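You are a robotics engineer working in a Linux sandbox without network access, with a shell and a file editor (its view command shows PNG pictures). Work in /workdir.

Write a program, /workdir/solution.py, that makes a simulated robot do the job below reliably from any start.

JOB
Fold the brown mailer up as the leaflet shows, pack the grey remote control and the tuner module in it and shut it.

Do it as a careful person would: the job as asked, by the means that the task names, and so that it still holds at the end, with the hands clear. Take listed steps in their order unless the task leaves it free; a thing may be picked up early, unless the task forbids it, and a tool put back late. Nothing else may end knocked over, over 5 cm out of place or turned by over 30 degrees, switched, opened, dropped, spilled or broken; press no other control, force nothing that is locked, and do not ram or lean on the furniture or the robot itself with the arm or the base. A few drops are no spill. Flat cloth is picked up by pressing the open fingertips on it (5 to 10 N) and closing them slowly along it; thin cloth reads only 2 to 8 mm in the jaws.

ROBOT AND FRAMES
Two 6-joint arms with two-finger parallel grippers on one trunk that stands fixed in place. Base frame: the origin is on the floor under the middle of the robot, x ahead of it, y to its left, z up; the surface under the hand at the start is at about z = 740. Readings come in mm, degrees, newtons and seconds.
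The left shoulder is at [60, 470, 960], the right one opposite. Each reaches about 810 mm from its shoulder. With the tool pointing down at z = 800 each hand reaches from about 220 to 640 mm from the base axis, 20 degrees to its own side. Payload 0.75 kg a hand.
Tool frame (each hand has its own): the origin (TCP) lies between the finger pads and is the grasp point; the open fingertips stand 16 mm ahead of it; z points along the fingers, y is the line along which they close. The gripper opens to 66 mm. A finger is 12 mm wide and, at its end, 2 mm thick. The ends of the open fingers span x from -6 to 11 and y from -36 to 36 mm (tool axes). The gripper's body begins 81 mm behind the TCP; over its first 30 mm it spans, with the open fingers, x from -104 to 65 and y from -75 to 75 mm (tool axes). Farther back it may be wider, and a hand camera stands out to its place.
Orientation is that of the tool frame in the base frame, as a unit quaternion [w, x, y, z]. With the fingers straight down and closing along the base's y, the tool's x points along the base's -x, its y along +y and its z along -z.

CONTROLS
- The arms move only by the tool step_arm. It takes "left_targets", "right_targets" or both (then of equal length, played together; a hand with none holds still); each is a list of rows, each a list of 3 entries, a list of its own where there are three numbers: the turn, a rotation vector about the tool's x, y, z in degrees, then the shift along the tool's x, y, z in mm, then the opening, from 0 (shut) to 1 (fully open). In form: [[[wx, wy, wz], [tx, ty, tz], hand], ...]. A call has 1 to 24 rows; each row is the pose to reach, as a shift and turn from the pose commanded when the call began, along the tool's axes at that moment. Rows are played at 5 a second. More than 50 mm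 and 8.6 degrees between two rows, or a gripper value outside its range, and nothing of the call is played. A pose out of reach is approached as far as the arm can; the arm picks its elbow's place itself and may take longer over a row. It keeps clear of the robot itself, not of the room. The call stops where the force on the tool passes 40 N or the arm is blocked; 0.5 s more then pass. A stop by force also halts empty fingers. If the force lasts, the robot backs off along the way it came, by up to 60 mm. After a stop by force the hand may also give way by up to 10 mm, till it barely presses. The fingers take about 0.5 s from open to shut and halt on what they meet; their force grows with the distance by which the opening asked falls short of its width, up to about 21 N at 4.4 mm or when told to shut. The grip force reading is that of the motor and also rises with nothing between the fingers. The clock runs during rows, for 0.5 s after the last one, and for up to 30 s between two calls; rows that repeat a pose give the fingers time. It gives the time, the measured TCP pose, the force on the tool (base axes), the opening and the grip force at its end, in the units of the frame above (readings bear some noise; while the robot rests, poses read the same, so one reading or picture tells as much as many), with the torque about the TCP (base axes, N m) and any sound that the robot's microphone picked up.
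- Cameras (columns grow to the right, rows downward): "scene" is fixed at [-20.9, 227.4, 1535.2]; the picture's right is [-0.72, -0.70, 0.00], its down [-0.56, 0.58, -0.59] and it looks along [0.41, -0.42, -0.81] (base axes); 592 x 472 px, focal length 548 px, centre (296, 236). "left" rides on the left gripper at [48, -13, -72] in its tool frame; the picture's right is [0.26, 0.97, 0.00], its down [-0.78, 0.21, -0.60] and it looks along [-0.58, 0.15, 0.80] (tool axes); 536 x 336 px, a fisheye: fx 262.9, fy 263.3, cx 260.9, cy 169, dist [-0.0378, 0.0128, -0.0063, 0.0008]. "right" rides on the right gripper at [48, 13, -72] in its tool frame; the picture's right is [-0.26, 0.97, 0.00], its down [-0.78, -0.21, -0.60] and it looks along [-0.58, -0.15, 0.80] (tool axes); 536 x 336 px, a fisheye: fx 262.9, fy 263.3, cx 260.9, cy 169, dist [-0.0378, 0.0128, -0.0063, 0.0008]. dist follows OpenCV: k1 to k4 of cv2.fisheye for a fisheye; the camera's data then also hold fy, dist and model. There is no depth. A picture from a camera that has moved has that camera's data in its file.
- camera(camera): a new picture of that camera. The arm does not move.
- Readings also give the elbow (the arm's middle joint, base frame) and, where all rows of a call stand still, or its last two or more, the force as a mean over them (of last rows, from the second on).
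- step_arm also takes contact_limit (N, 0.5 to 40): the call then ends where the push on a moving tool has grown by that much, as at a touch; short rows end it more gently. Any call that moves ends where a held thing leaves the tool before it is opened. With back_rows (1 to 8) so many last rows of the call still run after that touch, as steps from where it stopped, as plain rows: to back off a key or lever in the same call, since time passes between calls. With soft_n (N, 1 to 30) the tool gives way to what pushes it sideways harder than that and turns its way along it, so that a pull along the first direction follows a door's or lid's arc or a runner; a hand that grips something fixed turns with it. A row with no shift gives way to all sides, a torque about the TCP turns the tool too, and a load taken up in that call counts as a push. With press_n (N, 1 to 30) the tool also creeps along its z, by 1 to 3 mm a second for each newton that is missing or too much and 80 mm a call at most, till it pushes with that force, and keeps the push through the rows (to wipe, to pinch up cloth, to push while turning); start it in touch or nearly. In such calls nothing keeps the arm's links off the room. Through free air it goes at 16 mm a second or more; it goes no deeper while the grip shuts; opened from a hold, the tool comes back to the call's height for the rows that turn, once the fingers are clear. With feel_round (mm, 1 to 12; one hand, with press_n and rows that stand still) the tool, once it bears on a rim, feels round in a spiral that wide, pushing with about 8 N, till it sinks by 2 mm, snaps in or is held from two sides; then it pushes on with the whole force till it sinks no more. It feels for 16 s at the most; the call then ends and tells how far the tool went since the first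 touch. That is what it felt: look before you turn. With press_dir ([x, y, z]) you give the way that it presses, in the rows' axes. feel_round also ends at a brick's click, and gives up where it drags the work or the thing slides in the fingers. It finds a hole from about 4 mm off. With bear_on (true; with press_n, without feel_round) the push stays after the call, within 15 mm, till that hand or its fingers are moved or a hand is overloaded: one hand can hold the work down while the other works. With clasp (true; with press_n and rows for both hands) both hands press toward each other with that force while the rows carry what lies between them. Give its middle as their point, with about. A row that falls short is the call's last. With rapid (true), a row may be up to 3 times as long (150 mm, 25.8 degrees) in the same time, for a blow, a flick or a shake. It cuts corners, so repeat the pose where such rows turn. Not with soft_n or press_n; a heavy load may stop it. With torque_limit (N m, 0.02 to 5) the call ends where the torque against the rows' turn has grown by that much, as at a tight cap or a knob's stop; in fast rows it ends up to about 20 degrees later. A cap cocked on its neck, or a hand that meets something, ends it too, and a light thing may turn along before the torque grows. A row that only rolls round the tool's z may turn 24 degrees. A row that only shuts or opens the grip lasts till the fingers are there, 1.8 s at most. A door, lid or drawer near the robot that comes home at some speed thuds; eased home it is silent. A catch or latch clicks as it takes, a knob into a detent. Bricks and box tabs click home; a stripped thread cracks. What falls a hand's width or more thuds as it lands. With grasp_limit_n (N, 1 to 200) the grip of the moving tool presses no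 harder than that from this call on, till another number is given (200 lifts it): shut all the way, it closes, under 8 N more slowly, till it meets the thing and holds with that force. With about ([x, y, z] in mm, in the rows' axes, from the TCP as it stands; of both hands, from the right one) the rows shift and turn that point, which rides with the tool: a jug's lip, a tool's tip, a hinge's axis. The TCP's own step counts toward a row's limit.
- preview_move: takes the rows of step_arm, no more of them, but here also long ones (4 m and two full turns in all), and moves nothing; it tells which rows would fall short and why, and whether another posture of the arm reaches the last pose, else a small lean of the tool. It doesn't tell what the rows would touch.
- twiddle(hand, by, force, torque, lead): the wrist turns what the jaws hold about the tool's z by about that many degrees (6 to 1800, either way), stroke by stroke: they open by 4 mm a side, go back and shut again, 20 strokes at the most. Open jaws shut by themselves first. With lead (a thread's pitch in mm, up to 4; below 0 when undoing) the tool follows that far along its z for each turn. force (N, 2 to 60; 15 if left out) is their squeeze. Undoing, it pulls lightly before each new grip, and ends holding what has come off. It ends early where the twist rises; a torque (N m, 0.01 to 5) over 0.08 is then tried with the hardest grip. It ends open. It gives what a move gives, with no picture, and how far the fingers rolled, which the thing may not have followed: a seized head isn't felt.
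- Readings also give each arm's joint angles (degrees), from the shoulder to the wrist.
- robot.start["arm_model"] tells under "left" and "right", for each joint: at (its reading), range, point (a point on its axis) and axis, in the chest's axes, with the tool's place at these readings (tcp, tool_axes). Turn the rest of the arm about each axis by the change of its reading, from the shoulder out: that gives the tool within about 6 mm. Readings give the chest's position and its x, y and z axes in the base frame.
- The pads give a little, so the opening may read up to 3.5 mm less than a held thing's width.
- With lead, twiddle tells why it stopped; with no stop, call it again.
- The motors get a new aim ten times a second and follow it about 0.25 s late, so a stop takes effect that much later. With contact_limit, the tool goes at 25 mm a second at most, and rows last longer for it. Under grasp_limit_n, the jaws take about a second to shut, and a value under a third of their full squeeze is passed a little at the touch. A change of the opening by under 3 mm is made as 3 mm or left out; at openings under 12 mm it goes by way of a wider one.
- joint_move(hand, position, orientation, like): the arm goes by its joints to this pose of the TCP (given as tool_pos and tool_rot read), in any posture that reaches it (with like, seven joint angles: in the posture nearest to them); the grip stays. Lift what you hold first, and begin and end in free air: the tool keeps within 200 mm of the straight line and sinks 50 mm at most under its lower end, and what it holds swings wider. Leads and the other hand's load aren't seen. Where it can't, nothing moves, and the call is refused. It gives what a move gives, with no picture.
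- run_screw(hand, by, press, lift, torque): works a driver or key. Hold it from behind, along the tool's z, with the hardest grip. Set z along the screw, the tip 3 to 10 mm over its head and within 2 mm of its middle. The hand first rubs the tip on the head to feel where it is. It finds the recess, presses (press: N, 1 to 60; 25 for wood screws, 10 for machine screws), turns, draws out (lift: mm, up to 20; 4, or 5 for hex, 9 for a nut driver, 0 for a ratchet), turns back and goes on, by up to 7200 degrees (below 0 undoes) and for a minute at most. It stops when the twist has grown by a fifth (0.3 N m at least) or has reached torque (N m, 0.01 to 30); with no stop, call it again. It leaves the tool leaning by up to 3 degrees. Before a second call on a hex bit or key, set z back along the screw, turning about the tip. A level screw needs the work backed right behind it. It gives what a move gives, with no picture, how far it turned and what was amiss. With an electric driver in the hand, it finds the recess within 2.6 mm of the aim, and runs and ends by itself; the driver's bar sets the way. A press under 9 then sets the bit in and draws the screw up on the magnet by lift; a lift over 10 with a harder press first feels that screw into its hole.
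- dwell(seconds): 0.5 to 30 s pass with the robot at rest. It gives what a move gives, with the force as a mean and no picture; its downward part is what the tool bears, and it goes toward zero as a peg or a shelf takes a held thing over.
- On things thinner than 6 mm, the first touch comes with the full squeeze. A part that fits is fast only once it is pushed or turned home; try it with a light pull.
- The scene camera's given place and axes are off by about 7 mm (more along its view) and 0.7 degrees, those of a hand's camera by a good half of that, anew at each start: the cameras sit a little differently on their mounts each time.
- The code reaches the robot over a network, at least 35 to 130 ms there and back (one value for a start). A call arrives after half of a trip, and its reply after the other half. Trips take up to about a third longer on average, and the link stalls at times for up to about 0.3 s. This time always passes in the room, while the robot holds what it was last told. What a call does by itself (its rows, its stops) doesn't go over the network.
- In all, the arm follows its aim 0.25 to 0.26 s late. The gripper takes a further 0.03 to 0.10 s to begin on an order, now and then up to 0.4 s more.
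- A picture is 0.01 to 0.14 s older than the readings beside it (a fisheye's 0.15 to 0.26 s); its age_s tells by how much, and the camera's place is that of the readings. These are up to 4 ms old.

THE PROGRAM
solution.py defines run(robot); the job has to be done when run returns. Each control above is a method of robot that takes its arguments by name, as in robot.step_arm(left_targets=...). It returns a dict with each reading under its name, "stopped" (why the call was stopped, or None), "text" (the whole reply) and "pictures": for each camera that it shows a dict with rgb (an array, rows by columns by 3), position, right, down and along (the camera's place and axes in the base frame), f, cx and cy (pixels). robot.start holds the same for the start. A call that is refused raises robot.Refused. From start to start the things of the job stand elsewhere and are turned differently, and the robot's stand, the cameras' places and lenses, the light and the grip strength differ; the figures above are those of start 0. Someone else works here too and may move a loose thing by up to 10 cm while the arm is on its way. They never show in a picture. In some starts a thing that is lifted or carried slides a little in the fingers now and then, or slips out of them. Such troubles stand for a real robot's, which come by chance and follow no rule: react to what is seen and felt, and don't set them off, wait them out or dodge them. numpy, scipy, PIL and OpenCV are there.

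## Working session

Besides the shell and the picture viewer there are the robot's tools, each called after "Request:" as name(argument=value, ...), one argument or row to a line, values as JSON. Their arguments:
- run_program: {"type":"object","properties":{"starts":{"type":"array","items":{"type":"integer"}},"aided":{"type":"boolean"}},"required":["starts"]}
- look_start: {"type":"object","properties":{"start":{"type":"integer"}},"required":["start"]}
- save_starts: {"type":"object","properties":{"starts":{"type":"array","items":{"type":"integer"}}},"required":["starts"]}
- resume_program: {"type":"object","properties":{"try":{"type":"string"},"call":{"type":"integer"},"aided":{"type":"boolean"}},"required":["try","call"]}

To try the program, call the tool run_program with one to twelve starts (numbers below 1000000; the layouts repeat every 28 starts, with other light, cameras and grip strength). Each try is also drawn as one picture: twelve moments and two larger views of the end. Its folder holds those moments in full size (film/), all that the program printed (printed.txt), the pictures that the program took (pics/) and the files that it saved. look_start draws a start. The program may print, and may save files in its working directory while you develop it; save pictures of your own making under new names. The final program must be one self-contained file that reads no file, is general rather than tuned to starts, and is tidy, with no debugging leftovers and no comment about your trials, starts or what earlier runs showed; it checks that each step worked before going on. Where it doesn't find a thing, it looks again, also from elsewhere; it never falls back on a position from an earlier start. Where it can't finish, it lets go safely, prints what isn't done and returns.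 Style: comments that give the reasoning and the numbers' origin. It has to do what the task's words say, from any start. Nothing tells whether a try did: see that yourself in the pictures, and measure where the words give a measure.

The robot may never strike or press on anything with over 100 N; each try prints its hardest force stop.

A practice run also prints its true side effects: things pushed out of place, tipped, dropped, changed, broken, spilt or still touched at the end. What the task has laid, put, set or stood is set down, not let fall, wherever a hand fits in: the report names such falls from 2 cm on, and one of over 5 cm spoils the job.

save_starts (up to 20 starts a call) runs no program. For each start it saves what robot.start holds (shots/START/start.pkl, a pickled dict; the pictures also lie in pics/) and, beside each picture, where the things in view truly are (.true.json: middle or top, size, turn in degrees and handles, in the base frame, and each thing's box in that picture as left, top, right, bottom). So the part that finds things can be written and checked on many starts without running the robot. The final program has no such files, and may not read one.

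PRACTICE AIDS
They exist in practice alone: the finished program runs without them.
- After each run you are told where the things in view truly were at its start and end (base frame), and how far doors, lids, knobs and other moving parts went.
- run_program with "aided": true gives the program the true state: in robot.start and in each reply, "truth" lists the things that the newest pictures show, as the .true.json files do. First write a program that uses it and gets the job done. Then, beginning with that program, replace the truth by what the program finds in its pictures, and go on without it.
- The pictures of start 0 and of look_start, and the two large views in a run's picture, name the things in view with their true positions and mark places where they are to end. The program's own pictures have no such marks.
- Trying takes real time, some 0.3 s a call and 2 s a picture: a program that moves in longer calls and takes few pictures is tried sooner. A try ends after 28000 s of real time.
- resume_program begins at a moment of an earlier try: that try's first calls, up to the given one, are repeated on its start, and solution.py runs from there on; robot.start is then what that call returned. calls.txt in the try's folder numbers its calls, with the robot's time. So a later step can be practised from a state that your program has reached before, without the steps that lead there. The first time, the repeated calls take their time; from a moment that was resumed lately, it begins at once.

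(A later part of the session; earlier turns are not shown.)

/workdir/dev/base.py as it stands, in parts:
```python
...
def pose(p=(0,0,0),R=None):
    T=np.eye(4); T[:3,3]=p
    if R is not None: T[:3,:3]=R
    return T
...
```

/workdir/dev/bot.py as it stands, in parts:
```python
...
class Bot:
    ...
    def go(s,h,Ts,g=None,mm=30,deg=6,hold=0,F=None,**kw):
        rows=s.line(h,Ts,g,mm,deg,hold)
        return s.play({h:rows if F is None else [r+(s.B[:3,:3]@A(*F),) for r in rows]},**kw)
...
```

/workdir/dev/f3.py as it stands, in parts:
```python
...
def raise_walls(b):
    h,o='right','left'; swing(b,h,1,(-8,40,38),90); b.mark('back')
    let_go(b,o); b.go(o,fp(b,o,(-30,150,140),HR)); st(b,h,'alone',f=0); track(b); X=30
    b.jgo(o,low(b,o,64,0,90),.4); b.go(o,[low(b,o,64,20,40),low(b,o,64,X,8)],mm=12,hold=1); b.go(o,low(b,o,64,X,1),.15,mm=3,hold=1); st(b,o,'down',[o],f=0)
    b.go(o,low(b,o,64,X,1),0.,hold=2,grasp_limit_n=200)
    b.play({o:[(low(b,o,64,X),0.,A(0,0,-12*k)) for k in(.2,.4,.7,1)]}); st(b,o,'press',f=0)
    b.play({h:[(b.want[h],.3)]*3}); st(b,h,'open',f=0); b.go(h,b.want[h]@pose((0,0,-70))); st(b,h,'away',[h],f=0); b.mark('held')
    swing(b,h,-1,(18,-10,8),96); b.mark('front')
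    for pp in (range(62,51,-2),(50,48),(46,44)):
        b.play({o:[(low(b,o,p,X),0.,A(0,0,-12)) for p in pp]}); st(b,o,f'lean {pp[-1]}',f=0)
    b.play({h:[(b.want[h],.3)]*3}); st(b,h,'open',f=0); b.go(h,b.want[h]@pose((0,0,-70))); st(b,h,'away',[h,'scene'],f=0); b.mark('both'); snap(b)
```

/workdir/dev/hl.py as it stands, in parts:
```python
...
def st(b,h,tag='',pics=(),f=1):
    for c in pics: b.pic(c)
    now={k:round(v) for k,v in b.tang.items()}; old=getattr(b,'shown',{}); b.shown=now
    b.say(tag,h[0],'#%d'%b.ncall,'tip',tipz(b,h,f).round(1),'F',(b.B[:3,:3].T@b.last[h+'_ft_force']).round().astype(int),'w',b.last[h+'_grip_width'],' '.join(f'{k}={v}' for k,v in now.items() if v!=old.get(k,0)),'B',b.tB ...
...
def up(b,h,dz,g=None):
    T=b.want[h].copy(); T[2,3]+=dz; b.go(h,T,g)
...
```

```bash
cd /workdir; cat dev/hl.py dev/f1.py dev/f2.py
```

```text
def cs(a): return np.cos(np.radians(a)),np.sin(np.radians(a))
OTHER={'left':'right','right':'left'}; LR={'left':'L','right':'R'}
def dry(b): return type(b.r).__name__=='Fake'
def snap(b):
    if dry(b): b.r.snap(b)
def tipz(b,h,f=1):
    return xf(inv(b.B)@b.tool(h),A(2,f*SIDE[h]*(b.last[h+'_grip_width']/2+1),16.5))*[1,SIDE[h],1]
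def st(b,h,tag='',pics=(),f=1):
    for c in pics: b.pic(c)
    now={k:round(v) for k,v in b.tang.items()}; old=getattr(b,'shown',{}); b.shown=now
    b.say(tag,h[0],'#%d'%b.ncall,'tip',tipz(b,h,f).round(1),'F',(b.B[:3,:3].T@b.last[h+'_ft_force']).round().astype(int),'w',b.last[h+'_grip_width'],' '.join(f'{k}={v}' for k,v in now.items() if v!=old.get(k,0)),'B',b.tB[:2,3].round(),round(np.degrees(np.arctan2(b.tB[1,0],b.tB[0,0]))))
def track(b):
    if not dry(b): b.B=b.tB.copy(); b.ang=dict(b.tang)
def fp(b,h,p,R,g=0.,f=0):
    """box-frame pose (given for the left side, mirrored for the right) putting the inner tip edge of finger f at p"""
    s=SIDE[h]; M=np.diag([1,s,1]); return at_tip(b.B,M@A(*p),M@R@M,A(2,f*s*33*g,16.5))
def force(b,h,F): return b.B[:3,:3]@(A(*F)*[1,SIDE[h],1])
def lowest(R,f):
    C=A(*[(x-2,f*y,0) for x in(-3.5,7.5) for y in(0,2)]); return -(C@R.T)[:,2].min()
def up(b,h,dz,g=None):
    T=b.want[h].copy(); T[2,3]+=dz; b.go(h,T,g)
def park(b,h): up(b,h,80); b.jgo(h,PARK[h])
def hold_down(b,h,p,R=aim(-90,60,0),F=18,g=0.):
    b.jgo(h,fp(b,h,(p[0],p[1],p[2]+80),R),g)
    b.go(h,fp(b,h,(p[0],p[1],p[2]+6),R),mm=15)
    T=fp(b,h,p,R); b.play({h:[(T,g,A(0,0,-F*k)) for k in (.2,.4,.7,1)]}); st(b,h,'hold',f=0)
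def let_go(b,h):
    b.play({h:[(b.want[h],b.grip[h],A(0,0,-12*k)) for k in (.6,.3,0)]}); up(b,h,80)
def scoop(b,h,edge,d,L,R,f=1,F=4,top=55,hold=18,back=.5):
    """friction lift of a flap of length L; returns P(a,z): finger pose a inward of the hinge"""
    d=A(*d,0); e=A(*edge,lowest(R,f)); n=np.cross(d,(0,0,1))
    P=lambda a,z,g=1.,lean=0,tilt=0: fp(b,h,e+d*(a+L)+A(0,0,z),rot(d,lean)@rot(n,tilt)@R,g,f)
    ff=lambda a: force(b,h,(d*cs(a)[0]-A(0,0,cs(a)[1]))*F*.7)
    b.jgo(h,P(-L-6,80),1.); b.go(h,P(-L-6,6),mm=15); b.go(h,[P(-L-6,-.5),P(-L-1,-.5)],mm=2); st(b,h,'scoop',f=f)
    o=OTHER[h]; brace=lambda k:(b.want[o],b.grip[o],A(0,0,-hold)-ff(0)*k*back)
    b.play({h:[(P(-L+2,-.5),0.,ff(0)*k) for k in(.3,.6,1)],o:[brace(k) for k in(.3,.6,1)]},grasp_limit_n=F); st(b,h,' shut',f=f)
    for aa in (range(1,13),range(13,22),range(22,37,2),range(39,top+1,3)):
        b.play({h:[(P(-L*cs(a)[0]+2,L*cs(a)[1]),0.,ff(a)) for a in aa]}); st(b,h,f" {aa[-1]} {b.last[h+'_grasp_force']}",f=f)
    c,s=cs(top); b.play({h:[(P(-L*c-a,L*s+z),1.,ff(top)*k) for a,z,k in((0,2,.5),(5,6,0))],o:[brace(.5),brace(0)]},grasp_limit_n=200)
    b.go(h,P(-L-6,L*s+6),mm=15); st(b,h,' off',[h],f=f)
    return P
def fold(b,h,P,L,r,a1,g=.8,lean=0,tilt=0):
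    b.go(h,[P(-L-6,8,g,0,tilt),P(-L+5,9,g,0,tilt)],g,mm=10); st(b,h,' under')
    def Q(a):
        c,s=cs(a); q=np.interp(a,[10,45],[L-5,r]); return P(-q*c-1.4*s,q*s-1.4*c,g,lean*np.clip((a-40)/70,0,1),tilt*np.clip((140-a)/60,0,1))
    b.go(h,[Q(a) for a in range(20,61,10)],mm=10); st(b,h,' up'); b.go(h,[Q(a) for a in range(70,91,10)],mm=10); st(b,h,' up')
    b.go(h,[Q(a) for a in range(100,a1+1,10)],mm=10,hold=2); st(b,h,' folded',[h])
def flap(b,h,edge,d,L,R,f):
    d=A(*d,0); e=A(*edge,lowest(R,f)); n=np.cross(d,(0,0,1))
    return lambda a,z,g=1.,lean=0,tilt=0: fp(b,h,e+d*(a+L)+A(0,0,z),rot(d,lean)@rot(n,tilt)@R,g,f)
def scoop(b,h,edge,d,L,R,f,F,stages):
    P=flap(b,h,edge,d,L,R,f); d=A(*d,0); o=OTHER[h]
    ff=lambda a: force(b,h,(d*cs(a)[0]-A(0,0,cs(a)[1]))*F*.75)
    b.jgo(h,P(-L-7,80),1.); b.go(h,P(-L-7,5),mm=15); b.go(h,[P(-L-7,-1.5),P(-L-2,-1.5)],mm=2)
    brace=lambda k:(b.want[o],b.grip[o],A(0,0,-12)-ff(0)*k*max(0,1-4/F))
    b.play({h:[(P(-L,-1.5),0.,ff(0)*k) for k in(.3,.6,1)],o:[brace(k) for k in(.3,.6,1)]},grasp_limit_n=F); st(b,h,'shut',f=f)
    for aa in stages:
        b.play({h:[(P(-L*cs(a)[0],L*cs(a)[1]),0.,ff(a)) for a in aa]}); st(b,h,f" {aa[-1]} {b.last[h+'_grasp_force']}",f=f)
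    top=aa[-1]; c,s=cs(top); b.play({h:[(P(-L*c-a,L*s+z),1.,ff(top)*k) for a,z,k in((0,1,.5),(5,3,0))],o:[brace(.5),brace(0)]},grasp_limit_n=200)
    b.go(h,P(-L-7,L*s+3),mm=15); st(b,h,' off',[h],f=f)
    return P
def front_wall(b,h):
    scoop(b,h,(-117.5,40),(1,0),61,aim(0,84,90),-1,9,[range(1,15),range(15,29)]); track(b)
    P=flap(b,h,(-117.5,30),(1,0),61,aim(0,84,90),-1)
    b.go(h,P(-68,-.5),mm=10,hold=1); b.go(h,P(-57,-.5),mm=4); st(b,h,' under',f=-1)
    def Q(a):
        c,s=cs(a); q=np.interp(a,[0,50],[58,50]); k=np.clip((a-30)/70,0,1); m=np.interp(a,[0,30,90,160],[1,1.6,2.5,4])
        return P(-q*c-1.4*s,max(q*s-1.4*c,0),np.interp(a,[60,120],[1,.5]),-20*k,-6*k),np.interp(a,[60,120],[1,.5]),force(b,h,A(m*(s if a>90 else 1),0,m*min(c,0)))
    for aa in(range(3,31,3),range(35,91,5),range(95,146,5)):
        b.ang['front']=aa[0]; b.play({h:[Q(a) for a in aa]}); st(b,h,f' {aa[-1]}',f=-1)
    b.ang['front']=85; b.play({h:[Q(a)[:2] for a in range(135,69,-10)]}); up(b,h,70); st(b,h,'front',[h])
def front_ear(b,h,roll=90):
    b.ang['front']=76; track(b); th=b.ang['front']; W=turn_about((-56.4,0,1.4),(0,1,0),th); u,v=41,38
    def E(a,du=0):
        T=W@turn_about((0,90,1.4),(1,0,0),a)@pose((-56.4-u-du,90+v,1.4),aim(0,0,roll)); return fp(b,h,T[:3,3],T[:3,:3])
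    e=b.ang.get('fear'+LR[h],0)
    b.jgo(h,E(e,60),.5); b.go(h,E(e),mm=15,hold=1); b.go(h,E(e),0.,hold=2); st(b,h,'pinch',f=0); b.ang['fear'+LR[h]]=85
    b.go(h,[E(a) for a in np.linspace(e,90,16)[1:]],deg=8); st(b,h,' ear',f=0)
    b.go(h,[E(a) for a in range(97,156,7)],deg=8,hold=1); st(b,h,' ear',[h],f=0)
    b.go(h,[E(a) for a in range(146,80,-7)],deg=8); b.go(h,E(83),.3,hold=1); b.go(h,E(83,50)); st(b,h,'fear',[h],f=0)
def back_ear(b,h):
    track(b); P=scoop(b,h,(82,143),(0,-1),53,aim(-90,80,-90),1,4,[range(1,22),range(23,55,2)])
    fold(b,h,P,53,42,160,tilt=15); b.ang['bear'+LR[h]]=85
    b.go(h,[P(10,45,.8),P(-10,70,.8),P(-10,110,.8)]); st(b,h,'bear',[h])
def back_wall(b,h):
    u,v=34,44; r=np.hypot(u,v); e0=np.degrees(np.arctan2(v,u)); o=OTHER[h]
    def G(a,lean):
        c,s=cs(a+e0); R=aim(0,90-lean,180); return fp(b,h,A(56.4+r*c,90,1.4+r*s)+8*R[:,2],R)
    track(b); T=G(0,0); T[2,3]+=60; b.jgo(h,T,.4)
    b.go(h,G(0,-8),.4,mm=15,hold=1); b.go(h,G(0,-8),0.,hold=2); st(b,h,'pinch',f=0)
    def row(a):
        c,s=cs(a+e0); m=np.interp(a,[0,8,40,55,90],[0,2,2.5,3.5,3.5])
        return G(a,np.interp(a,[0,45,90],[-8,28,28])),0.,force(b,h,(-m*s,0,m*c))
    for aa in (range(2,23,2),range(24,47,2),range(49,68,3),range(70,92,3)):
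        b.ang['back']=aa[3]; b.play({h:[row(a) for a in aa]}); st(b,h,f'swing {aa[-1]}',f=0)
    b.ang['back']=90
def prop(b,h):
    track(b); R=aim(-90,45,180); P=lambda y,z,x=0:fp(b,h,(59+x,y,z),R,1.,1 if R[0,1]>0 else -1)
    b.jgo(h,P(170,100,14),1.); b.go(h,[P(100,25,14),P(68,12,14)],mm=15); b.go(h,P(68,9,0),mm=4,hold=1); st(b,h,'prop',f=0)
    b.play({h:[(P(68,5),1.,A(0,0,-12*k)) for k in (.2,.4,.7,1)]}); st(b,h,'prop',[h,OTHER[h]],f=0); snap(b)
HR=aim(-90,60,180)
def walls(b):
    hold_down(b,'left',(35,55,4),HR,F=12); track(b); h='right'
    front_wall(b,h); b.mark('front'); front_ear(b,h); back_ear(b,h); b.jgo(h,PARK[h]); b.mark('rears')
def walls2(b):
    b.ang.update(b.tang); h='right'
    let_go(b,'left'); track(b); hold_down(b,'left',(-5,42,4),aim(-90,60,180),F=12); back_wall(b,h); b.mark('swing')
    let_go(b,'left'); b.go('left',fp(b,'left',(-5,170,110),HR)); st(b,h,'alone',['left'],f=0); prop(b,'left')
    b.play({h:[(b.want[h],.3)]*3}); st(b,h,'open',f=0); b.go(h,b.want[h]@pose((0,0,-60))); st(b,h,'away',[h,'scene'],f=0); b.mark('back')
def dr(a): return A(*cs(a))
O2=A(93.3,1.4)
def side_scoop(b,h,N=9,top=44):
    track(b); scoop(b,h,(-3,221),(0,-1),60,aim(-90,82,-90),1,N,[range(1,22),range(22,top+1,1)]); b.ang["inner"+LR[h]]=32; track(b)
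def side_roll(b,h,X=-18,r=38,tilt=-15):
    track(b); n=LR[h]
    def put(P,p,o,F=(0,0),f=-1): return fp(b,h,(X,*P),aim(-90,p,-90)@rot((0,1,0),tilt),o/66,f),o/66,force(b,h,(0,*F))
    b.jgo(h,put((232,45),50,0)[0],0.); b.go(h,put((226,12),50,0)[0],mm=12,hold=1); b.go(h,[put(P,50,0)[0] for P in((205,12),(186,26),(171,34))],mm=4); st(b,h,'under',f=-1)
    def rise(a): return put(O2+np.interp(a,[8,40],[84,80])*dr(a+15),np.interp(a,[40,90],[50,70]),0,1.*dr(a+110))
    for aa in (range(10,31,2),range(33,61,3),range(63,94,3)):
        b.ang['outer'+n]=aa[0]; b.ang['inner'+n]=50; b.play({h:[rise(a) for a in aa]}); st(b,h,f' {aa[-1]}',f=-1)
    b.play({h:[put(w[:2],w[2],w[3],(-1,0)) for w in A([66,81,74,0],[64,83,78,20],[64,84,78,45],[64,84,78,66],[64,84,72,66],[64,84,66,66],[63,84,60,66],[62,83,55,66])]}); st(b,h,' behind',f=-1)
    def roll(f):
        p=np.interp(f,[158,180,200,240,270],[55,60,68,82,91]); top=np.interp(f,[140,205,270],[6,12,88])
        P=O2+61.1*dr(92)+6.8*dr(92+top)+np.interp(f,[158,190],[33,r])*dr(f)+2*dr(f-90)
        yb=np.interp(f,[158,168],[112,94])
        return put(P,p,np.clip((yb-P[0])/cs(p)[1],0,66),np.interp(f,[180,270],[1,0])*dr(f+70))
    for ff in (range(159,171,1),range(172,187,2),range(188,207,2),range(209,222,3),range(224,243,3),range(245,262,3)):
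        b.ang.update({'outer'+n:90,'top'+n:(ff[3]-90)/2,'inner'+n:(ff[3]-90)/2}); b.play({h:[roll(f) for f in ff]}); st(b,h,f' {ff[-1]}',[h],f=-1)
    b.mark('rolled')
    b.go(h,put((90,24),90,0.)[0],0.,hold=4); st(b,h,'shut',[h])
    b.go(h,b.want[h],.5,hold=3); st(b,h,'open',[h])
```

```bash
cd /workdir; cat dev/base.py dev/model.py
```

```text
import numpy as np, cv2, pickle, time
from scipy.spatial.transform import Rotation as Rot
from scipy.optimize import least_squares
A=lambda *a: np.array(a,float)
def unit(v):
    v=np.asarray(v,float); return v/np.linalg.norm(v)
def rot(axis,deg): return Rot.from_rotvec(unit(axis)*deg,degrees=True).as_matrix()
def rotvec(R): return Rot.from_matrix(R).as_rotvec(degrees=True)
def fromvec(w): return Rot.from_rotvec(w,degrees=True).as_matrix()
def pose(p=(0,0,0),R=None):
    T=np.eye(4); T[:3,3]=p
    if R is not None: T[:3,:3]=R
    return T
inv=np.linalg.inv
def xf(T,P): return np.asarray(P,float)@T[:3,:3].T+T[:3,3]
def turn_about(p,axis,deg):
    R=rot(axis,deg); return pose(np.asarray(p,float)-R@np.asarray(p,float),R)
def frame(z,y):
    z=unit(z); y=np.asarray(y,float); y=unit(y-z*(y@z)); return np.c_[np.cross(y,z),y,z]
def q2R(q): return Rot.from_quat([q[1],q[2],q[3],q[0]]).as_matrix()
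def blend(T0,T1,s):
    return pose(T0[:3,3]+s*(T1[:3,3]-T0[:3,3]),T0[:3,:3]@fromvec(s*rotvec(T0[:3,:3].T@T1[:3,:3])))
SIDE={'left':1,'right':-1}
def rx(a): c,s=np.cos(a),np.sin(a); return np.array([[1,0,0],[0,c,-s],[0,s,c]])
def ry(a): c,s=np.cos(a),np.sin(a); return np.array([[c,0,s],[0,1,0],[-s,0,c]])
def rz(a): c,s=np.cos(a),np.sin(a); return np.array([[c,-s,0],[s,c,0],[0,0,1]])
UP,UPF,FORE,HAND=299.9,59.4,300.0,199.8
def fk(h,q,full=False):
    """q: six joint angles in degrees"""
    s=SIDE[h]; a=np.radians(q); p0=A(60,470*s,960)
    R1=rz(-s*a[0]); R2=R1@ry(a[1]); p1=p0+R2@A(UPF,0,UP); R3=R2@ry(a[2]); p2=p1+R3@A(0,0,FORE)
    R4=R3@rz(-s*a[3]); R5=R4@ry(a[4]); R6=R5@rz(-s*a[5]); p3=p2+R6@A(0,0,HAND)
    T=pose(p3,R6)
    if full: return T,[p0,p0,p1,p2,p2,p2],[-s*R1[:,2],R2[:,1],R3[:,1],-s*R4[:,2],R5[:,1],-s*R6[:,2]],[R1,R2,R3,R4,R5,R6]
    return T
def joints(r,h): return np.array(r[h+'_joint angles'])[[0,1,3,4,5,6]]
def read_pose(r,h): return pose(r[h+'_tool_pos'],q2R(r[h+'_tool_rot']))
QLO=A(-175,-104,2,-175,6,-175); QHI=A(175,70,178,175,126,175)
def ik(h,T,near=None):
    s=SIDE[h]; w=T[:3,3]-HAND*T[:3,2]-A(60,470*s,960)
    a0=-s*np.arctan2(w[1],w[0]); r=np.hypot(w[0],w[1]); d=np.linalg.norm(w); L=np.hypot(UP,UPF); o=np.arctan2(UPF,UP)
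    c=(d*d-L*L-FORE*FORE)/(2*L*FORE)
    if abs(c)>1: return None
    e=np.arccos(c); a1=np.arctan2(r,w[2])-np.arctan2(FORE*np.sin(e),L+FORE*c)-o; a2=e+o
    M=(rz(-s*a0)@ry(a1+a2)).T@T[:3,:3]
    b=np.arccos(np.clip(M[2,2],-1,1)); f=np.arctan2(M[1,2],M[0,2]); g=np.arctan2(M[2,1],-M[2,0])
    out=[]
    for ff,bb,gg in((f,b,g),(f+np.pi,-b,g+np.pi)):
        q=np.degrees([a0,a1,a2,-s*ff,bb,-s*gg]); q=(q+180)%360-180; out.append(q)
    return out[0]
def margin(q): return -99 if q is None else float(min((q-QLO).min(),(QHI-q).min()))
def aim(head,pitch,roll=0.):
    """tool pointing along heading (deg from +x), pitch below level; roll 0 = jaws level, camera below/behind"""
    return rz(np.radians(head))@ry(np.radians(90+pitch))@rz(np.radians(roll))
TABLE=740.; CARD=2.8
def _mirror(P): return [(x,-y) for x,y in P]
def _back(P): return [(-x,y) for x,y in P]
def _sym(P): return P+_mirror(P)[::-1]
_EAR=[(60.5,90),(60.5,140),(63,143),(99.5,143),(113.3,118.5),(115.3,90)]
PANELS={'floor':(None,None,None,_sym([(-56.4,93.3),(56.4,93.3)])),
 'front':('floor',(-56.4,0),(0,1),_sym([(-107.5,0.1),(-108.8,5),(-112.5,8.7),(-117.5,10),(-117.5,90),(-56.4,90)])),
 'back':('floor',(56.4,0),(0,-1),_sym([(56.4,90),(117.6,90)])),
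 'lid':('back',(117.6,0),(0,-1),_sym([(117.6,82.4),(227.2,82.4)])),
 'tuck':('lid',(227.2,0),(0,-1),_sym([(227.2,78.5),(260,78.5),(268.4,76.8),(275.6,72),(280.3,65),(282,56.5)]))}
for _n,_s in(('L',1),('R',-1)):
    _m=(lambda P:P) if _s>0 else _mirror
    PANELS['fear'+_n]=('front',(0,90*_s),(_s,0),_m(_back(_EAR)))
    PANELS['bear'+_n]=('back',(0,90*_s),(_s,0),_m(_EAR))
    PANELS['outer'+_n]=('floor',(0,93.3*_s),(_s,0),_m([(-58,93.3),(-58,154.4),(58,154.4),(58,93.3)]))
    PANELS['top'+_n]=('outer'+_n,(0,154.4*_s),(_s,0),_m([(-54,154.4),(-54,161.2),(54,161.2),(54,154.4)]))
    PANELS['inner'+_n]=('top'+_n,(0,161.2*_s),(_s,0),_m([(-54,161.2),(-51,221),(-40,221),(-38,224),(-21,224),(-19,221),(19,221),(21,224),(38,224),(40,221),(51,221),(54,161.2)]))
    PANELS['wing'+_n]=('lid',(0,82.4*_s),(_s,0),_m([(120.7,82.4),(122.3,92),(127.5,103.5),(136.5,114),(149.5,125),(166,135),(202.5,135),(220.5,82.4)]))
HINGES=[n for n in PANELS if n!='floor']
def panel_poses(B,ang):
    """B: pose of the box frame (origin on the table under the floor's middle)"""
    T={'floor':B@pose((0,0,CARD/2))}
    for n in HINGES:
        par,p,a,_=PANELS[n]; T[n]=T[par]@turn_about((*p,0),(*a,0),ang.get(n,0.))
    return T
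def box_pose(x,y,yaw): return pose((x,y,TABLE),rz(np.radians(yaw)))
def cam_pose(pic):
    U,_,V=np.linalg.svd(np.c_[pic['right'],pic['down'],pic['along']]); return pose(pic['position'],U@V)
def lens(pic,q):
    if 'dist' in pic:
        r=np.hypot(q[...,0],q[...,1])+1e-9; th=np.arctan2(r,q[...,2]); k=pic['dist']; t2=th*th
        td=th*(1+t2*(k[0]+t2*(k[1]+t2*(k[2]+t2*k[3]))))
        return np.stack([pic['f']*td*q[...,0]/r+pic['cx'],pic['fy']*td*q[...,1]/r+pic['cy']],-1)
    z=np.maximum(q[...,2],1.)
    return np.stack([pic['f']*q[...,0]/z+pic['cx'],pic['f']*q[...,1]/z+pic['cy']],-1)
def project(pic,C,P): return lens(pic,(np.asarray(P,float)-C[:3,3])@C[:3,:3])
def rays(pic,uv):
    uv=np.asarray(uv,float); x=(uv[...,0]-pic['cx'])/pic['f']; y=(uv[...,1]-pic['cy'])/pic.get('fy',pic['f'])
    if 'dist' not in pic:
        d=np.stack([x,y,np.ones_like(x)],-1); return d/np.linalg.norm(d,axis=-1,keepdims=True)
    td=np.hypot(x,y)+1e-9; th=td.copy(); k=pic['dist']
    for _ in range(6): t2=th*th; th=td/(1+t2*(k[0]+t2*(k[1]+t2*(k[2]+t2*k[3]))))
    return np.stack([np.sin(th)*x/td,np.sin(th)*y/td,np.cos(th)],-1)
def dense(P,step=3.):
    P=np.array(P,float); out=[]
    for a,b in zip(P,np.roll(P,-1,0)):
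        n=int(np.linalg.norm(b-a)/step)+1; out+=[a+(b-a)*k/n for k in range(n)]
    return np.array(out)
def overlay(pic,C,B,ang,scale=1,col=(0,255,255),im=None):
    if im is None: im=cv2.resize(pic['rgb'][...,::-1],None,fx=scale,fy=scale,interpolation=cv2.INTER_CUBIC)
    T=panel_poses(B,ang)
    for n in PANELS:
        P=dense(PANELS[n][3]); P=xf(T[n],np.c_[P,np.full(len(P),CARD/2)]); q=(P-C[:3,3])@C[:3,:3]
        uv=(lens(pic,q)+.5)*scale-.5; ok=q[:,2]>5
        for i in range(len(P)):
            if ok[i] and ok[i-1] and abs(uv[i]).max()<5000: cv2.line(im,tuple((uv[i-1]*16).astype(int)),tuple((uv[i]*16).astype(int)),col,1,cv2.LINE_AA,4)
    return im
TNAME={'front':'front wall','back':'back wall','lid':'lid','tuck':'tuck flap'}
for _n,_w in(('L','left'),('R','right')):
    for _k,_v in dict(fear='front ear',bear='back ear',outer='outer wall',top='wall top',inner='inner wall',wing='lid wing').items(): TNAME[_k+_n]=_w+' '+_v
def true_box(truth,ang=None):
    T={t['name']:t for t in (truth['things'] if isinstance(truth,dict) else truth)}; ang=dict(ang or {})
    for n in HINGES:
        t=T.get('brown mailer '+TNAME[n])
        if t: ang[n]=t['now']
    m=T.get('brown mailer')
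    return (box_pose(m['centre'][0],m['centre'][1],m['yaw']+90) if m else None),ang
```

```bash
cd /workdir; cat dev/bot.py; cat mk.sh rs.sh
```

```text
MOUNT={h:pose((48,-12.8*s,-71.7),Rot.from_matrix(A([.256*s,-.775,-.577],[.967,.206*s,.153*s],[0,-.597,.802])).as_matrix()) for h,s in SIDE.items()}
FRICTION=A(.22,.6,.35,.15,.25,.15)
STIFF=A(.75,4.7,4.,.19,.7,.19)
def give(h,q,F):
    T,P,Ax,_=fk(h,q,True); tip=xf(T,(0,0,16))
    return np.array([np.cross(a,tip-p)@F/1000 for a,p in zip(Ax,P)])/STIFF
def grav(h,q):
    T,P,Ax,R=fk(h,q,True); pts=[((P[1]+P[2])/2,.8,1),(P[2]+(P[3]-P[2])*.45,.75,2),(P[3]+T[:3,2]*90,.9,4)]
    return np.array([0]+[sum(m*((c[0]-P[j][0])*Ax[j][1]-(c[1]-P[j][1])*Ax[j][0]) for c,m,k in pts if k>=j)*9.81e-3 for j in range(1,5)]+[0])
PRIOR=A(.7,.7,.7,3,3,3, 8,8,8,.6,.6,.6, 3,3,6,.4,.4,.4, .01,.1,.15,.6,.4,.01)
def true_tool(h,x,q,T,g=None):
    g=grav(h,q) if g is None else g
    S=A(60,470*SIDE[h],960); R=fromvec(x[9:12])
    return pose(S-R@S+x[6:9],R)@fk(h,q+x[:6]+g*x[18:24])@inv(fk(h,q))@T
def mount(h,x): return MOUNT[h]@pose(x[12:15],fromvec(x[15:18]))
def err6(E): return np.r_[E[:3,3],rotvec(E[:3,:3])]
class Bot:
    def __init__(s,robot):
        s.r=robot; s.last=robot.start; s.log=[]; s.ncall=0
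        s.cmd={h:read_pose(s.last,h) for h in SIDE}
        s.grip={h:1.0 for h in SIDE}; s.x={h:np.zeros(24) for h in SIDE}
        s.want={h:s.cmd[h] for h in SIDE}; s.qw={h:s.q(h) for h in SIDE}; s.lead={h:np.zeros(6) for h in SIDE}
        s.views=[]; s.B=None; s.ang={}; s.tang={}; s.tB=None; s.lines=[]; s.states={}
    KEEP=('cmd','grip','x','want','qw','lead','views','B','ang','tang','tB','ncall','last')
    def mark(s,name):
        import copy
        s.states[name]=copy.deepcopy({k:getattr(s,k) for k in s.KEEP}); s.say('MARK',name,'call',s.ncall)
    def restore(s,path,name):
        for k,v in pickle.load(open(path+'/states.pkl','rb'))[name].items(): setattr(s,k,v)
    def say(s,*a): s.lines.append(' '.join(str(np.round(x,1)) if isinstance(x,(np.ndarray,float)) else str(x) for x in a))
    def save(s):
        pickle.dump(s.log,open('log.pkl','wb')); pickle.dump(s.states,open('states.pkl','wb')); open('say.txt','w').write('\n'.join(s.lines)+'\n')
    def q(s,h): return joints(s.last,h)
    def tool(s,h): return true_tool(h,s.x[h],s.q(h),read_pose(s.last,h))
    def to_read(s,h,T,near):
        R=T
        for _ in range(4):
            q=ik(h,R,near)
            if q is None: return None
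            R=R@inv(true_tool(h,s.x[h],q,R))@T
        return ik(h,R,near)
    def note(s,kind,r,**k):
        s.ncall+=1
        if r.get('truth'):
            B,s.tang=true_box(r['truth'],s.tang); s.tB=s.tB if B is None else B
        s.log.append(dict(kind=kind,r={a:b for a,b in r.items() if a!='text'},want=dict(s.want),tool={h:s.tool(h) for h in SIDE},grip=dict(s.grip),x=dict(s.x),B=s.B,tB=s.tB,tang=dict(s.tang),ncall=s.ncall,**k))
    def play(s,paths,comp=1.,**kw):
        n=max(len(p) for p in paths.values()); plan={}
        for h,p in paths.items():
            q=s.qw[h]; lead=s.lead[h]; plan[h]=[]
            for T,g,*F in p+[p[-1]]*(n-len(p)):
                q1=s.to_read(h,T,q)
                if margin(q1)<1 or abs(q1-q).max()>40: raise RuntimeError(f'{h} cannot reach {T[:3,3].round()} {q1} from {q}')
                lead=np.clip(lead+4*(q1-q),-FRICTION,FRICTION); q=q1
                plan[h].append((fk(h,q+comp*lead+(give(h,q,F[0]) if F else 0)),g,T,q,lead))
        if type(s.r).__name__=='Fake': s.r.check(s,plan)
        for i in range(0,n,24):
            args={}
            for h,p in plan.items():
                I=inv(s.cmd[h]); args[h+'_targets']=[[rotvec((I@e[0])[:3,:3]).tolist(),(I@e[0])[:3,3].tolist(),float(e[1])] for e in p[i:i+24]]
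            r=s.r.step_arm(**args,**kw); s.last=r
            for h,p in plan.items():
                s.cmd[h],s.grip[h],s.want[h],s.qw[h],s.lead[h]=p[min(i+23,n-1)]
                if 'press_n' in kw: s.sync(h)
            if r['stopped']:
                for h in SIDE: s.sync(h)
            s.note('move',r)
            if r['stopped']: s.say('STOP',r['stopped'][:70]); break
            for k in r:
                if 'out of reach' in k: raise RuntimeError(k[:5]+r[k])
                if 'sound' in k or 'heard' in k: s.say('SOUND',k,r[k])
            extra=[l for l in r['text'].split('\n') if not l.startswith(('t:','left','right','chest','truth','stops so far'))]
            if extra: s.say('TEXT',extra)
        return r
    def load(s,h):
        q=s.q(h); T,P,Ax,_=fk(h,q,True); qc=ik(h,s.cmd[h]); tq=(qc-q-s.lead[h])*STIFF; d=xf(T,TIP)-P[0]
        return -SIDE[h]*tq[0]/np.hypot(*d[:2])*1000,tq
    def sync(s,h): s.cmd[h]=read_pose(s.last,h); s.want[h]=s.tool(h); s.qw[h]=ik(h,s.cmd[h],s.q(h)); s.lead[h]=np.zeros(6)
    def line(s,h,Ts,g=None,mm=30,deg=6,hold=0):
        rows=[];T0=s.want[h];g=s.grip[h] if g is None else g
        for T in (Ts if isinstance(Ts,list) else [Ts]):
            n=int(max(np.linalg.norm(T[:3,3]-T0[:3,3])/mm,np.linalg.norm(rotvec(T0[:3,:3].T@T[:3,:3]))/deg))+1
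            rows+=[(blend(T0,T,k/n),g) for k in range(1,n+1)]; T0=T
        return rows+[rows[-1]]*hold
    def jline(s,h,T,g=None,mm=30,deg=6,hold=0):
        """straight in joint space"""
        g=s.grip[h] if g is None else g; q0=s.qw[h]; q1=s.to_read(h,T,q0)
        if margin(q1)<1: raise RuntimeError(f'{h} cannot reach {T[:3,3].round()} {q1}')
        Ts=[true_tool(h,s.x[h],q,fk(h,q)) for q in np.linspace(q0,q1,max(2,int(abs(q1-q0).max()/2)+2))]
        cost=np.cumsum([0]+[max(np.linalg.norm(b[:3,3]-a[:3,3])/mm,np.linalg.norm(rotvec(a[:3,:3].T@b[:3,:3]))/deg,1e-6) for a,b in zip(Ts,Ts[1:])])
        n=int(cost[-1])+1; u=np.interp(np.arange(1,n+1)/n*cost[-1],cost,np.linspace(0,1,len(Ts)))
        rows=[(true_tool(h,s.x[h],q,fk(h,q)),g) for q in q0+(q1-q0)*u[:,None]]
        return rows+[rows[-1]]*hold
    def go(s,h,Ts,g=None,mm=30,deg=6,hold=0,F=None,**kw):
        rows=s.line(h,Ts,g,mm,deg,hold)
        return s.play({h:rows if F is None else [r+(s.B[:3,:3]@A(*F),) for r in rows]},**kw)
    def jgo(s,h,T,g=None,mm=30,deg=6,hold=0,**kw): return s.play({h:s.jline(h,T,g,mm,deg,hold)},**kw)
    def pic(s,c):
        r=s.r.camera(camera=c); s.note('pic',r,cam=c,read=dict(s.last,pictures=None,text=None)); return r['pictures'][c]
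    def cam(s,h,pic):
        T=cam_pose(pic)@inv(MOUNT[h]); return true_tool(h,s.x[h],s.q(h),T)@mount(h,s.x[h])
    def show(s,h,tag=''):
        d=s.tool(h); c=s.want[h]; R=s.B[:3,:3].T
        s.say(tag,h[0],'#',s.ncall,'tip',xf(inv(s.B)@d,(2,0,16)),'err',R@(d[:3,3]-c[:3,3]),'F',R@s.last[h+'_ft_force'],'w',s.last[h+'_grip_width'],s.last[h+'_grasp_force'])
    def angles(s,tag=''):
        s.say(tag,'#',s.ncall,{k:round(v) for k,v in s.tang.items() if abs(v)>.5},None if s.tB is None else np.r_[s.tB[:2,3],np.degrees(np.arctan2(s.tB[1,0],s.tB[0,0]))])
    def add_view(s,h,pic):
        C,n,m,info=fit_view(pic,s.B,s.cam(h,pic),sum(v[0]==h for v in s.views)<3)
        s.say('view',h,n,m,err6(inv(s.cam(h,pic))@C))
        s.rms=0
        if n>60 and m<.35:
            cov=inv(info)+np.diag(A(.4,.4,.4,.12,.12,.12)**2); q=s.q(h)
            s.views.append((h,q,cam_pose(pic)@inv(MOUNT[h]),inv(s.B)@C,np.linalg.cholesky(inv(cov)).T,grav(h,q)))
            s.solve()
    def solve(s):
        B0=s.B
        def unpack(z): return B0@pose((z[0],z[1],0),rz(np.radians(z[2]))),{'left':z[3:27],'right':z[27:]}
        def res(z):
            B,x=unpack(z)
            return np.concatenate([W@err6(inv(B@C)@true_tool(h,x[h],q,T,g)@mount(h,x[h])) for h,q,T,C,W,g in s.views]+[x['left']/PRIOR,x['right']/PRIOR,z[:3]/A(30,30,5)])
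        r=least_squares(res,np.r_[0,0,0,s.x['left'],s.x['right']],loss='soft_l1',f_scale=2,x_scale=np.r_[5,5,1,PRIOR,PRIOR],max_nfev=8)
        s.B,s.x=unpack(r.x); s.rms=np.sqrt(np.mean(r.fun[:-51]**2))
        for h in SIDE: s.want[h]=true_tool(h,s.x[h],s.qw[h],fk(h,s.qw[h]))
def fit_view(pic,B,C0,coarse):
    mask=finger_mask(pic['rgb'])
    if coarse:
        f=cv2.GaussianBlur(pic['rgb'].astype(np.float32),(0,0),1); R=f[...,0]
        card=((R-f[...,1]>.06*R)&(f[...,1]-f[...,2]>.08*R)&(R>70)).astype(np.float32); M=cv2.GaussianBlur(np.where(mask,0,2*card-1).astype(np.float32),(0,0),3)
        Pi=xf(B,np.c_[OUT-8*OUTN,np.full(len(OUT),CARD)])[::3]; Po=xf(B,np.c_[OUT+8*OUTN,np.full(len(OUT),CARD)])[::3]; P=np.r_[Pi,Po]; sg=np.r_[np.ones(len(Pi)),-np.ones(len(Po))]
        best=[]
        for a in np.arange(-10,10.1,1.5):
          for b in np.arange(-10,10.1,1.5):
            for c in np.arange(-6,6.1,3):
                C=C0@pose(R=fromvec((a,b,c))); uv=project(pic,C,P); best.append((map_coordinates(M,uv.T[::-1],order=1)@sg,a,b,c))
        C0=C0@pose(R=fromvec(max(best)[1:]))
    x=np.zeros(6); mk=lambda x:C0@pose(x[:3],fromvec(x[3:]))
    for rad in (16,12,8,5,3,3):
        P,uv,n=flat_matches(pic,mk(x),B,rad,mask)
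        if len(P)<20: return C0,0,9,None
        f=lambda x:np.r_[((project(pic,mk(x),P)-uv)*n).sum(1),x[:3]/20*rad/3,x[3:]/6*rad/3]
        r=least_squares(f,x,loss='cauchy',f_scale=rad/5); x=r.x
    e=r.fun[:-6]
    return mk(x),len(e),float(np.median(abs(e))),r.jac.T@r.jac/1.0**2
TIP=A(2,0,16)
def at_tip(B,p,R,tip=TIP): return B@pose(np.asarray(p,float)-R@tip,R)
PARK={h:pose((330,330*SIDE[h],1000),aim(-20*SIDE[h],90)) for h in SIDE}
def calibrate(b):
    b.play({h:b.jline(h,PARK[h],1.) for h in SIDE})
    for h,s in SIDE.items():
        for x,y,z,hd,pt,rl in [(0,90,200,-20,90,0),(20,60,130,-40,75,70),(0,150,100,-90,55,0),(60,120,100,-110,60,-70),(60,80,110,-70,85,-80),(-60,100,100,-20,60,30),(0,20,100,-60,60,-90),(0,20,100,-60,60,90),(0,100,160,-60,80,0)]:
            T=pose(b.B[:3,3]+A(x,y*s,z),aim(hd*s,pt,rl*s))
            if margin(b.to_read(h,T,b.qw[h]))<3: b.say('skip',x,y,z); continue
            b.jgo(h,T,hold=2); b.add_view(h,b.pic(h))
        b.jgo(h,PARK[h])
        b.say(h,b.x[h],'rms',b.rms)
    b.say('B',b.B[:3,3],np.degrees(np.arctan2(b.B[1,0],b.B[0,0])))
def run(robot):
    b=Bot(robot)
    np.set_printoptions(suppress=True,linewidth=250)
    try: main(b)
    finally: b.save()
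#!/bin/bash
cd /workdir; cat dev/base.py dev/model.py dev/fit0.py dev/bot.py $(for f in "$@"; do echo dev/$f.py; done) > solution.py
#!/bin/bash
cd /workdir; d=$(ls -d runs/* | tail -1); echo $d; cut -c1-${1:-240} $d/say.txt
```

```bash
cd /workdir; python3 - <<'E'
s=open('dev/f3.py').read()
s=s.replace("b.go(h,b.want[h]@pose((0,0,-70))); st(b,h,'away',[h],f=0)","up(b,h,70); st(b,h,'away',[h],f=0)")
open('dev/f3.py','w').write(s)
E
./mk.sh hl f1 f2 f3 m; python3 dry.py 10 39 prep 2>&1 | tail -20; cat dry.py; cat clear.py
```

```text
139 ['raise_walls:489', 'main:494'] 2 lroot/front:-0@1 lbody/front:1@1 lbody/fearL:4@1 
140 ['raise_walls:489', 'main:494'] 2 lroot/front:-1@1 lbody/front:0@1 lbody/fearL:2@0 
141 ['raise_walls:490', 'main:494'] 3 rroot/front:3@0 
dry ok 34 calls
"""Kinematic stand-in for the robot: checks row limits and joint limits of a script before a real try."""
from dv import *
import runpy
CHECK=os.environ.get('CHECK','1')=='1'; SNAPS=[]
class Refused(Exception): pass
class Fake:
    Refused=Refused
    def __init__(s,start):
        s.start=start; s.r=dict(start); s.T={h:read_pose(start,h) for h in SIDE}; s.q={h:joints(start,h) for h in SIDE}; s.n=0
    def step_arm(s,left_targets=None,right_targets=None,**k):
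        s.n+=1
        for h,rows in(('left',left_targets),('right',right_targets)):
            if rows is None: continue
            assert len(rows)<=24; prev=np.eye(4)
            for i,(w,t,g) in enumerate(rows):
                D=pose(t,fromvec(w)); E=inv(prev)@D; prev=D
                assert np.linalg.norm(E[:3,3])<=50 and np.linalg.norm(rotvec(E[:3,:3]))<=8.6,(s.n,h,i,E[:3,3],rotvec(E[:3,:3]))
                q=ik(h,s.T[h]@D,s.q[h]); assert margin(q)>0,('limit',s.n,h,i,q); assert abs(q-s.q[h]).max()<60,('jump',s.n,h,q,s.q[h]); s.q[h]=q
            s.T[h]=T=s.T[h]@D; x=Rot.from_matrix(T[:3,:3]).as_quat()
            s.r=dict(s.r); s.r[h+'_tool_pos']=T[:3,3].tolist(); s.r[h+'_tool_rot']=x[[3,0,1,2]].tolist(); s.r[h+'_joint angles']=np.insert(s.q[h],2,0).tolist(); s.r[h+'_grip_width']=66*g
        return s.r
    def check(s,b,plan):
        if not CHECK: return
        n=len(next(iter(plan.values()))); worst={}
        for i in sorted(set(list(range(0,n,2))+[n-1])):
            Ts=dict(b.want); gs=dict(b.grip)
            for h in plan: Ts[h]=plan[h][i][2]; gs[h]=plan[h][i][1]
            for k,v in clearances(b.B,b.ang,Ts,gs,list(plan)).items():
                if v<worst.get(k,(1e9,))[0]: worst[k]=(v,i)
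        bad=[f'{a}/{c}:{v:.0f}@{i}' for (a,c),(v,i) in worst.items() if v<(15 if a=='l' or c=='deck' else 5) and not(a[1:]=='root' and 'ear' in c)]
        m=min(margin(e[3]) for p in plan.values() for e in p)
        import inspect; fr=[f'{f.function}:{f.lineno}' for f in inspect.stack() if f.function not in('check','play','go','jgo','run','<module>')][:2]
        if bad or m<12: print(b.ncall,fr,n,' '.join(bad),f'margin {m:.0f}' if m<12 else '')
    def snap(s,b): SNAPS.extend(render(b.B,b.ang,b.want,b.grip))
    def camera(s,camera): return dict(stopped=None,text='',pictures=s.start['pictures'],truth=s.start.get('truth'))
    def dwell(s,seconds): return s.r
if __name__=='__main__':
    st=pickle.load(open(f'shots/{sys.argv[1]}/start_t.pkl','rb')); os.makedirs('/tmp/dry',exist_ok=True); os.chdir('/tmp/dry')
    
    if len(sys.argv)>2: st=dict(pickle.load(open(rundir(int(sys.argv[2]))+"/states.pkl","rb"))[sys.argv[3]]["last"],pictures=st["pictures"],text="")
    f=Fake(st)
    try: runpy.run_path('/workdir/solution.py')['run'](f); print('dry ok',f.n,'calls')
    except Exception as e:
        import traceback; print([f"{x.name}:{x.lineno}" for x in traceback.extract_tb(e.__traceback__)][2:],repr(e))
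    finally:
        if SNAPS: mosaic(SNAPS,'/workdir/v/b.png',3,1)
"""Rough gripper shape and clearances, for dry runs and overlays."""
def _box(x,y,z,step=6.):
    ax=[np.linspace(a,b,max(2,int((b-a)/step)+1)) for a,b in(x,y,z)]; G=np.stack(np.meshgrid(*ax,indexing='ij'),-1); m=np.zeros(G.shape[:3],bool)
    m[[0,-1]]=True; m[:,[0,-1]]=True; m[:,:,[0,-1]]=True; return G[m]
def _finger(z0,z1):
    out=[]
    for z in np.arange(z0,z1,-3.):
        yi=np.interp(-z,[-16.5,50,74],[0,7,8]); yo=np.interp(-z,[-16.5,20,40,74],[2,20,25,26]); xa=np.interp(-z,[-16.5,42,56],[-3,-25,-19]); xb=np.interp(-z,[-16.5,42,56],[8,26,20])
        out.append(_box((xa,xb),(yi,yo),(z,z+.01),4.))
    return np.concatenate(out)
FTIP,FROOT=_finger(16.5,-25),_finger(-25,-82)
BODY=np.concatenate([_box((-19,19),(-75,75),(-98,-81)),_box((-37,12),(-18,18),(-134,-87)),_box((-68,-37),(-12,12),(-134,-118)),
    xf(pose((-87,0,-117),rot((0,1,0),25)),_box((-23,23),(-22,22),(-13,13))),_box((-30,38),(-30,30),(-225,-134),9)])
def shape(h,g):
    cam=np.concatenate([_box((44,65),(-13*SIDE[h]-13,-13*SIDE[h]+13),(-92,-70)),_box((20,46),(-13*SIDE[h]-6,-13*SIDE[h]+6),(-90,-84))])
    fs=lambda F:np.concatenate([(F+[0,33*g,0])*[1,s,1] for s in(1,-1)])
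    return {'tip':fs(FTIP),'root':fs(FROOT),'body':np.concatenate([BODY,cam])}
def poly_dist(P,poly):
    poly=np.array(poly,float); a=poly; e=np.roll(poly,-1,0)-a; d=P[:,None,:2]-a; t=np.clip((d*e).sum(-1)/(e*e).sum(-1),0,1)
    r=np.linalg.norm(d-t[...,None]*e,axis=-1).min(1)
    cr=((a[:,1]>P[:,None,1])!=((a+e)[:,1]>P[:,None,1]))&(d[...,0]<e[:,0]*d[...,1]/np.where(e[:,1]==0,1e-9,e[:,1]))
    return np.hypot(np.where(cr.sum(1)%2,0,r),P[:,2])-1.4
def clearances(B,ang,Ts,gs,hands):
    from scipy.spatial import cKDTree
    T=panel_poses(B,ang); out={}; W={h:{k:xf(Ts[h],v) for k,v in shape(h,gs[h]).items()} for h in SIDE}
    for h in hands:
        for k,P in W[h].items():
            if k=='tip': continue
            out[h[0]+k,'table']=(P[:,2]-np.where(abs(P[:,1])>235,18,0)).min()-740; out[h[0]+k,'deck']=np.hypot(np.maximum(P[:,0]-185,0),np.maximum(P[:,2]-833,0)).min()
            for n in PANELS:
                Q=xf(inv(T[n]),P); Q=Q[abs(Q[:,2])<15]
                if len(Q): out[h[0]+k,n]=poly_dist(Q,PANELS[n][3]).min()
    al={h:np.concatenate(list(W[h].values())) for h in SIDE}
    out['l','r']=cKDTree(al['left']).query(al['right'][::2],distance_upper_bound=60)[0].min()
    return out
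def draw_shape(im,pic,C,T,h,g,scale=1):
    for k,P in shape(h,g).items():
        for u in project(pic,C,xf(T,P[::3])): cv2.circle(im,tuple(((u+.5)*scale).astype(int)),0,{'tip':(0,0,255),'root':(0,255,0),'body':(255,255,0)}[k],1)
def render(B,ang,Ts,gs,views=((200,25),(270,10),(180,85)),size=420,k=1.0,at=(0,0,70)):
    ims=[]; T=panel_poses(B,ang)
    for az,el in views:
        R=aim(az+180,el,0); R=np.c_[-R[:,1],R[:,0],R[:,2]]; c=xf(B,at); im=np.full((size,size,3),255,np.uint8); it=[]
        pr=lambda P:((P-c)@R)
        for n in PANELS:
            P=np.array(PANELS[n][3],float); Q=pr(xf(T[n],np.c_[P,0*P[:,0]])); it.append((Q[:,2].mean(),Q))
        for d,Q in sorted(it,key=lambda a:-a[0]): u=(Q[:,:2]*k+size/2).astype(np.int32); cv2.fillPoly(im,[u],(150,200,230)); cv2.polylines(im,[u],True,(40,70,120),1,cv2.LINE_AA)
        for h in SIDE:
            for kk,P in shape(h,gs[h]).items():
                for u in (pr(xf(Ts[h],P[::2]))[:,:2]*k+size/2).astype(int): cv2.circle(im,tuple(u),0,(200,0,0) if h=='left' else (0,0,200),1)
        ims.append(im)
    return ims
```

Request:
resume_program(
  try="039_start10",
  call=107,
  aided=true,
)

```text
start 10: the program ran to its end; ended at 294 s after 38 calls; force stops 0; side effects: mailer is still touched; mailer left back ear is still touched; picture: runs/043_start10/film.png
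truly, at the start (base frame, mm): brown mailer middle [372.0, -4.0, 741.0], turned -90.0 degrees; grey remote control middle [371.0, -353.0, 749.0], turned 87.0 degrees; brown mailer inside top [376.0, -3.0, 743.0], turned -90.0 degrees; tuner module middle [395.0, 300.0, 748.0], turned 51.0 degrees; brown mailer right front ear middle [287.0, -119.0, 741.0], turned to -0.0 degrees (shut 90.0, open 0.0); brown mailer right outer wall middle [372.0, -128.0, 741.0], turned to -0.0 degrees (shut 90.0, open 0.0); brown mailer right wall top middle [373.0, -161.0, 741.0], turned to 0.0 degrees (shut 90.0, open 0.0); brown mailer right inner wall middle [373.0, -195.0, 741.0], turned to 0.0 degrees (shut 90.0, open 0.0); brown mailer left front ear middle [285.0, 111.0, 741.0], turned to -0.0 degrees (shut 90.0, open 0.0); brown mailer front wall middle [285.0, -4.0, 741.0], turned to 0.0 degrees (shut 90.0, open 0.0); brown mailer left outer wall middle [371.0, 120.0, 741.0], turned to -0.0 degrees (shut 90.0, open 0.0); brown mailer right back ear middle [458.0, -118.0, 741.0], turned to 0.0 degrees (shut 90.0, open 0.0); brown mailer left wall top middle [370.0, 154.0, 741.0], turned to 0.0 degrees (shut 90.0, open 0.0); brown mailer left inner wall middle [370.0, 188.0, 741.0], turned to 0.0 degrees (shut 90.0, open 0.0); brown mailer back wall middle [459.0, -3.0, 741.0], turned to -0.0 degrees (shut 90.0, open 0.0); brown mailer left back ear middle [456.0, 112.0, 741.0], turned to 0.0 degrees (shut 90.0, open 0.0)
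truly, at the end (base frame, mm): brown mailer middle [377.0, -1.0, 742.0], turned -89.0 degrees; grey remote control middle [371.0, -353.0, 749.0], turned 87.0 degrees; brown mailer inside top [381.0, -1.0, 743.0], turned -89.0 degrees; tuner module middle [395.0, 300.0, 748.0], turned 51.0 degrees; brown mailer left back ear middle [418.0, 90.0, 778.0], turned to 89.7 degrees (shut 90.0, open 0.0); brown mailer left outer wall middle [374.0, 123.0, 741.0], turned to 0.1 degrees (shut 90.0, open 0.0); brown mailer right front ear middle [298.0, -95.0, 771.0], turned to 84.4 degrees (shut 90.0, open 0.0); brown mailer left wall top middle [373.0, 157.0, 742.0], turned to -0.0 degrees (shut 90.0, open 0.0); brown mailer right back ear middle [422.0, -91.0, 778.0], turned to 86.4 degrees (shut 90.0, open 0.0); brown mailer right outer wall middle [380.0, -125.0, 742.0], turned to -0.0 degrees (shut 90.0, open 0.0); brown mailer back wall middle [444.0, 1.0, 770.0], turned to 69.6 degrees (shut 90.0, open 0.0); brown mailer left inner wall middle [372.0, 190.0, 742.0], turned to -0.0 degrees (shut 90.0, open 0.0); brown mailer right wall top middle [381.0, -159.0, 742.0], turned to 0.4 degrees (shut 90.0, open 0.0); brown mailer left front ear middle [289.0, 112.0, 747.0], turned to 0.0 degrees (shut 90.0, open 0.0); brown mailer left lid wing middle [472.0, 106.0, 850.0], turned to 0.0 degrees (shut 90.0, open 0.0); brown mailer right inner wall middle [381.0, -190.0, 753.0], turned to 21.6 degrees (shut 90.0, open 0.0)
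truly, parts that move: brown mailer right front ear turns from 90 (shut) to 0 (open) degrees: -0 at the start, -0 to 92 on the way, 84.4 at the end; brown mailer right outer wall turns from 90 (shut) to 0 (open) degrees: -0 at the start, -0 to -0 on the way, -0 at the end; brown mailer right wall top turns from 90 (shut) to 0 (open) degrees: 0 at the start, 0 to 0.5 on the way, 0.4 at the end; brown mailer right inner wall turns from 90 (shut) to 0 (open) degrees: 0 at the start, 0 to 21.8 on the way, 21.6 at the end; brown mailer left front ear turns from 90 (shut) to 0 (open) degrees: -0 at the start, -0 to -0 on the way, 0 at the end; brown mailer front wall turns from 90 (shut) to 0 (open) degrees: 0 at the start, 0 to 24 on the way, 10.1 at the end; brown mailer left outer wall turns from 90 (shut) to 0 (open) degrees: -0 at the start, -0 to 0.1 on the way, 0.1 at the end; brown mailer right back ear turns from 90 (shut) to 0 (open) degrees: 0 at the start, 0 to 89.6 on the way, 86.4 at the end
```

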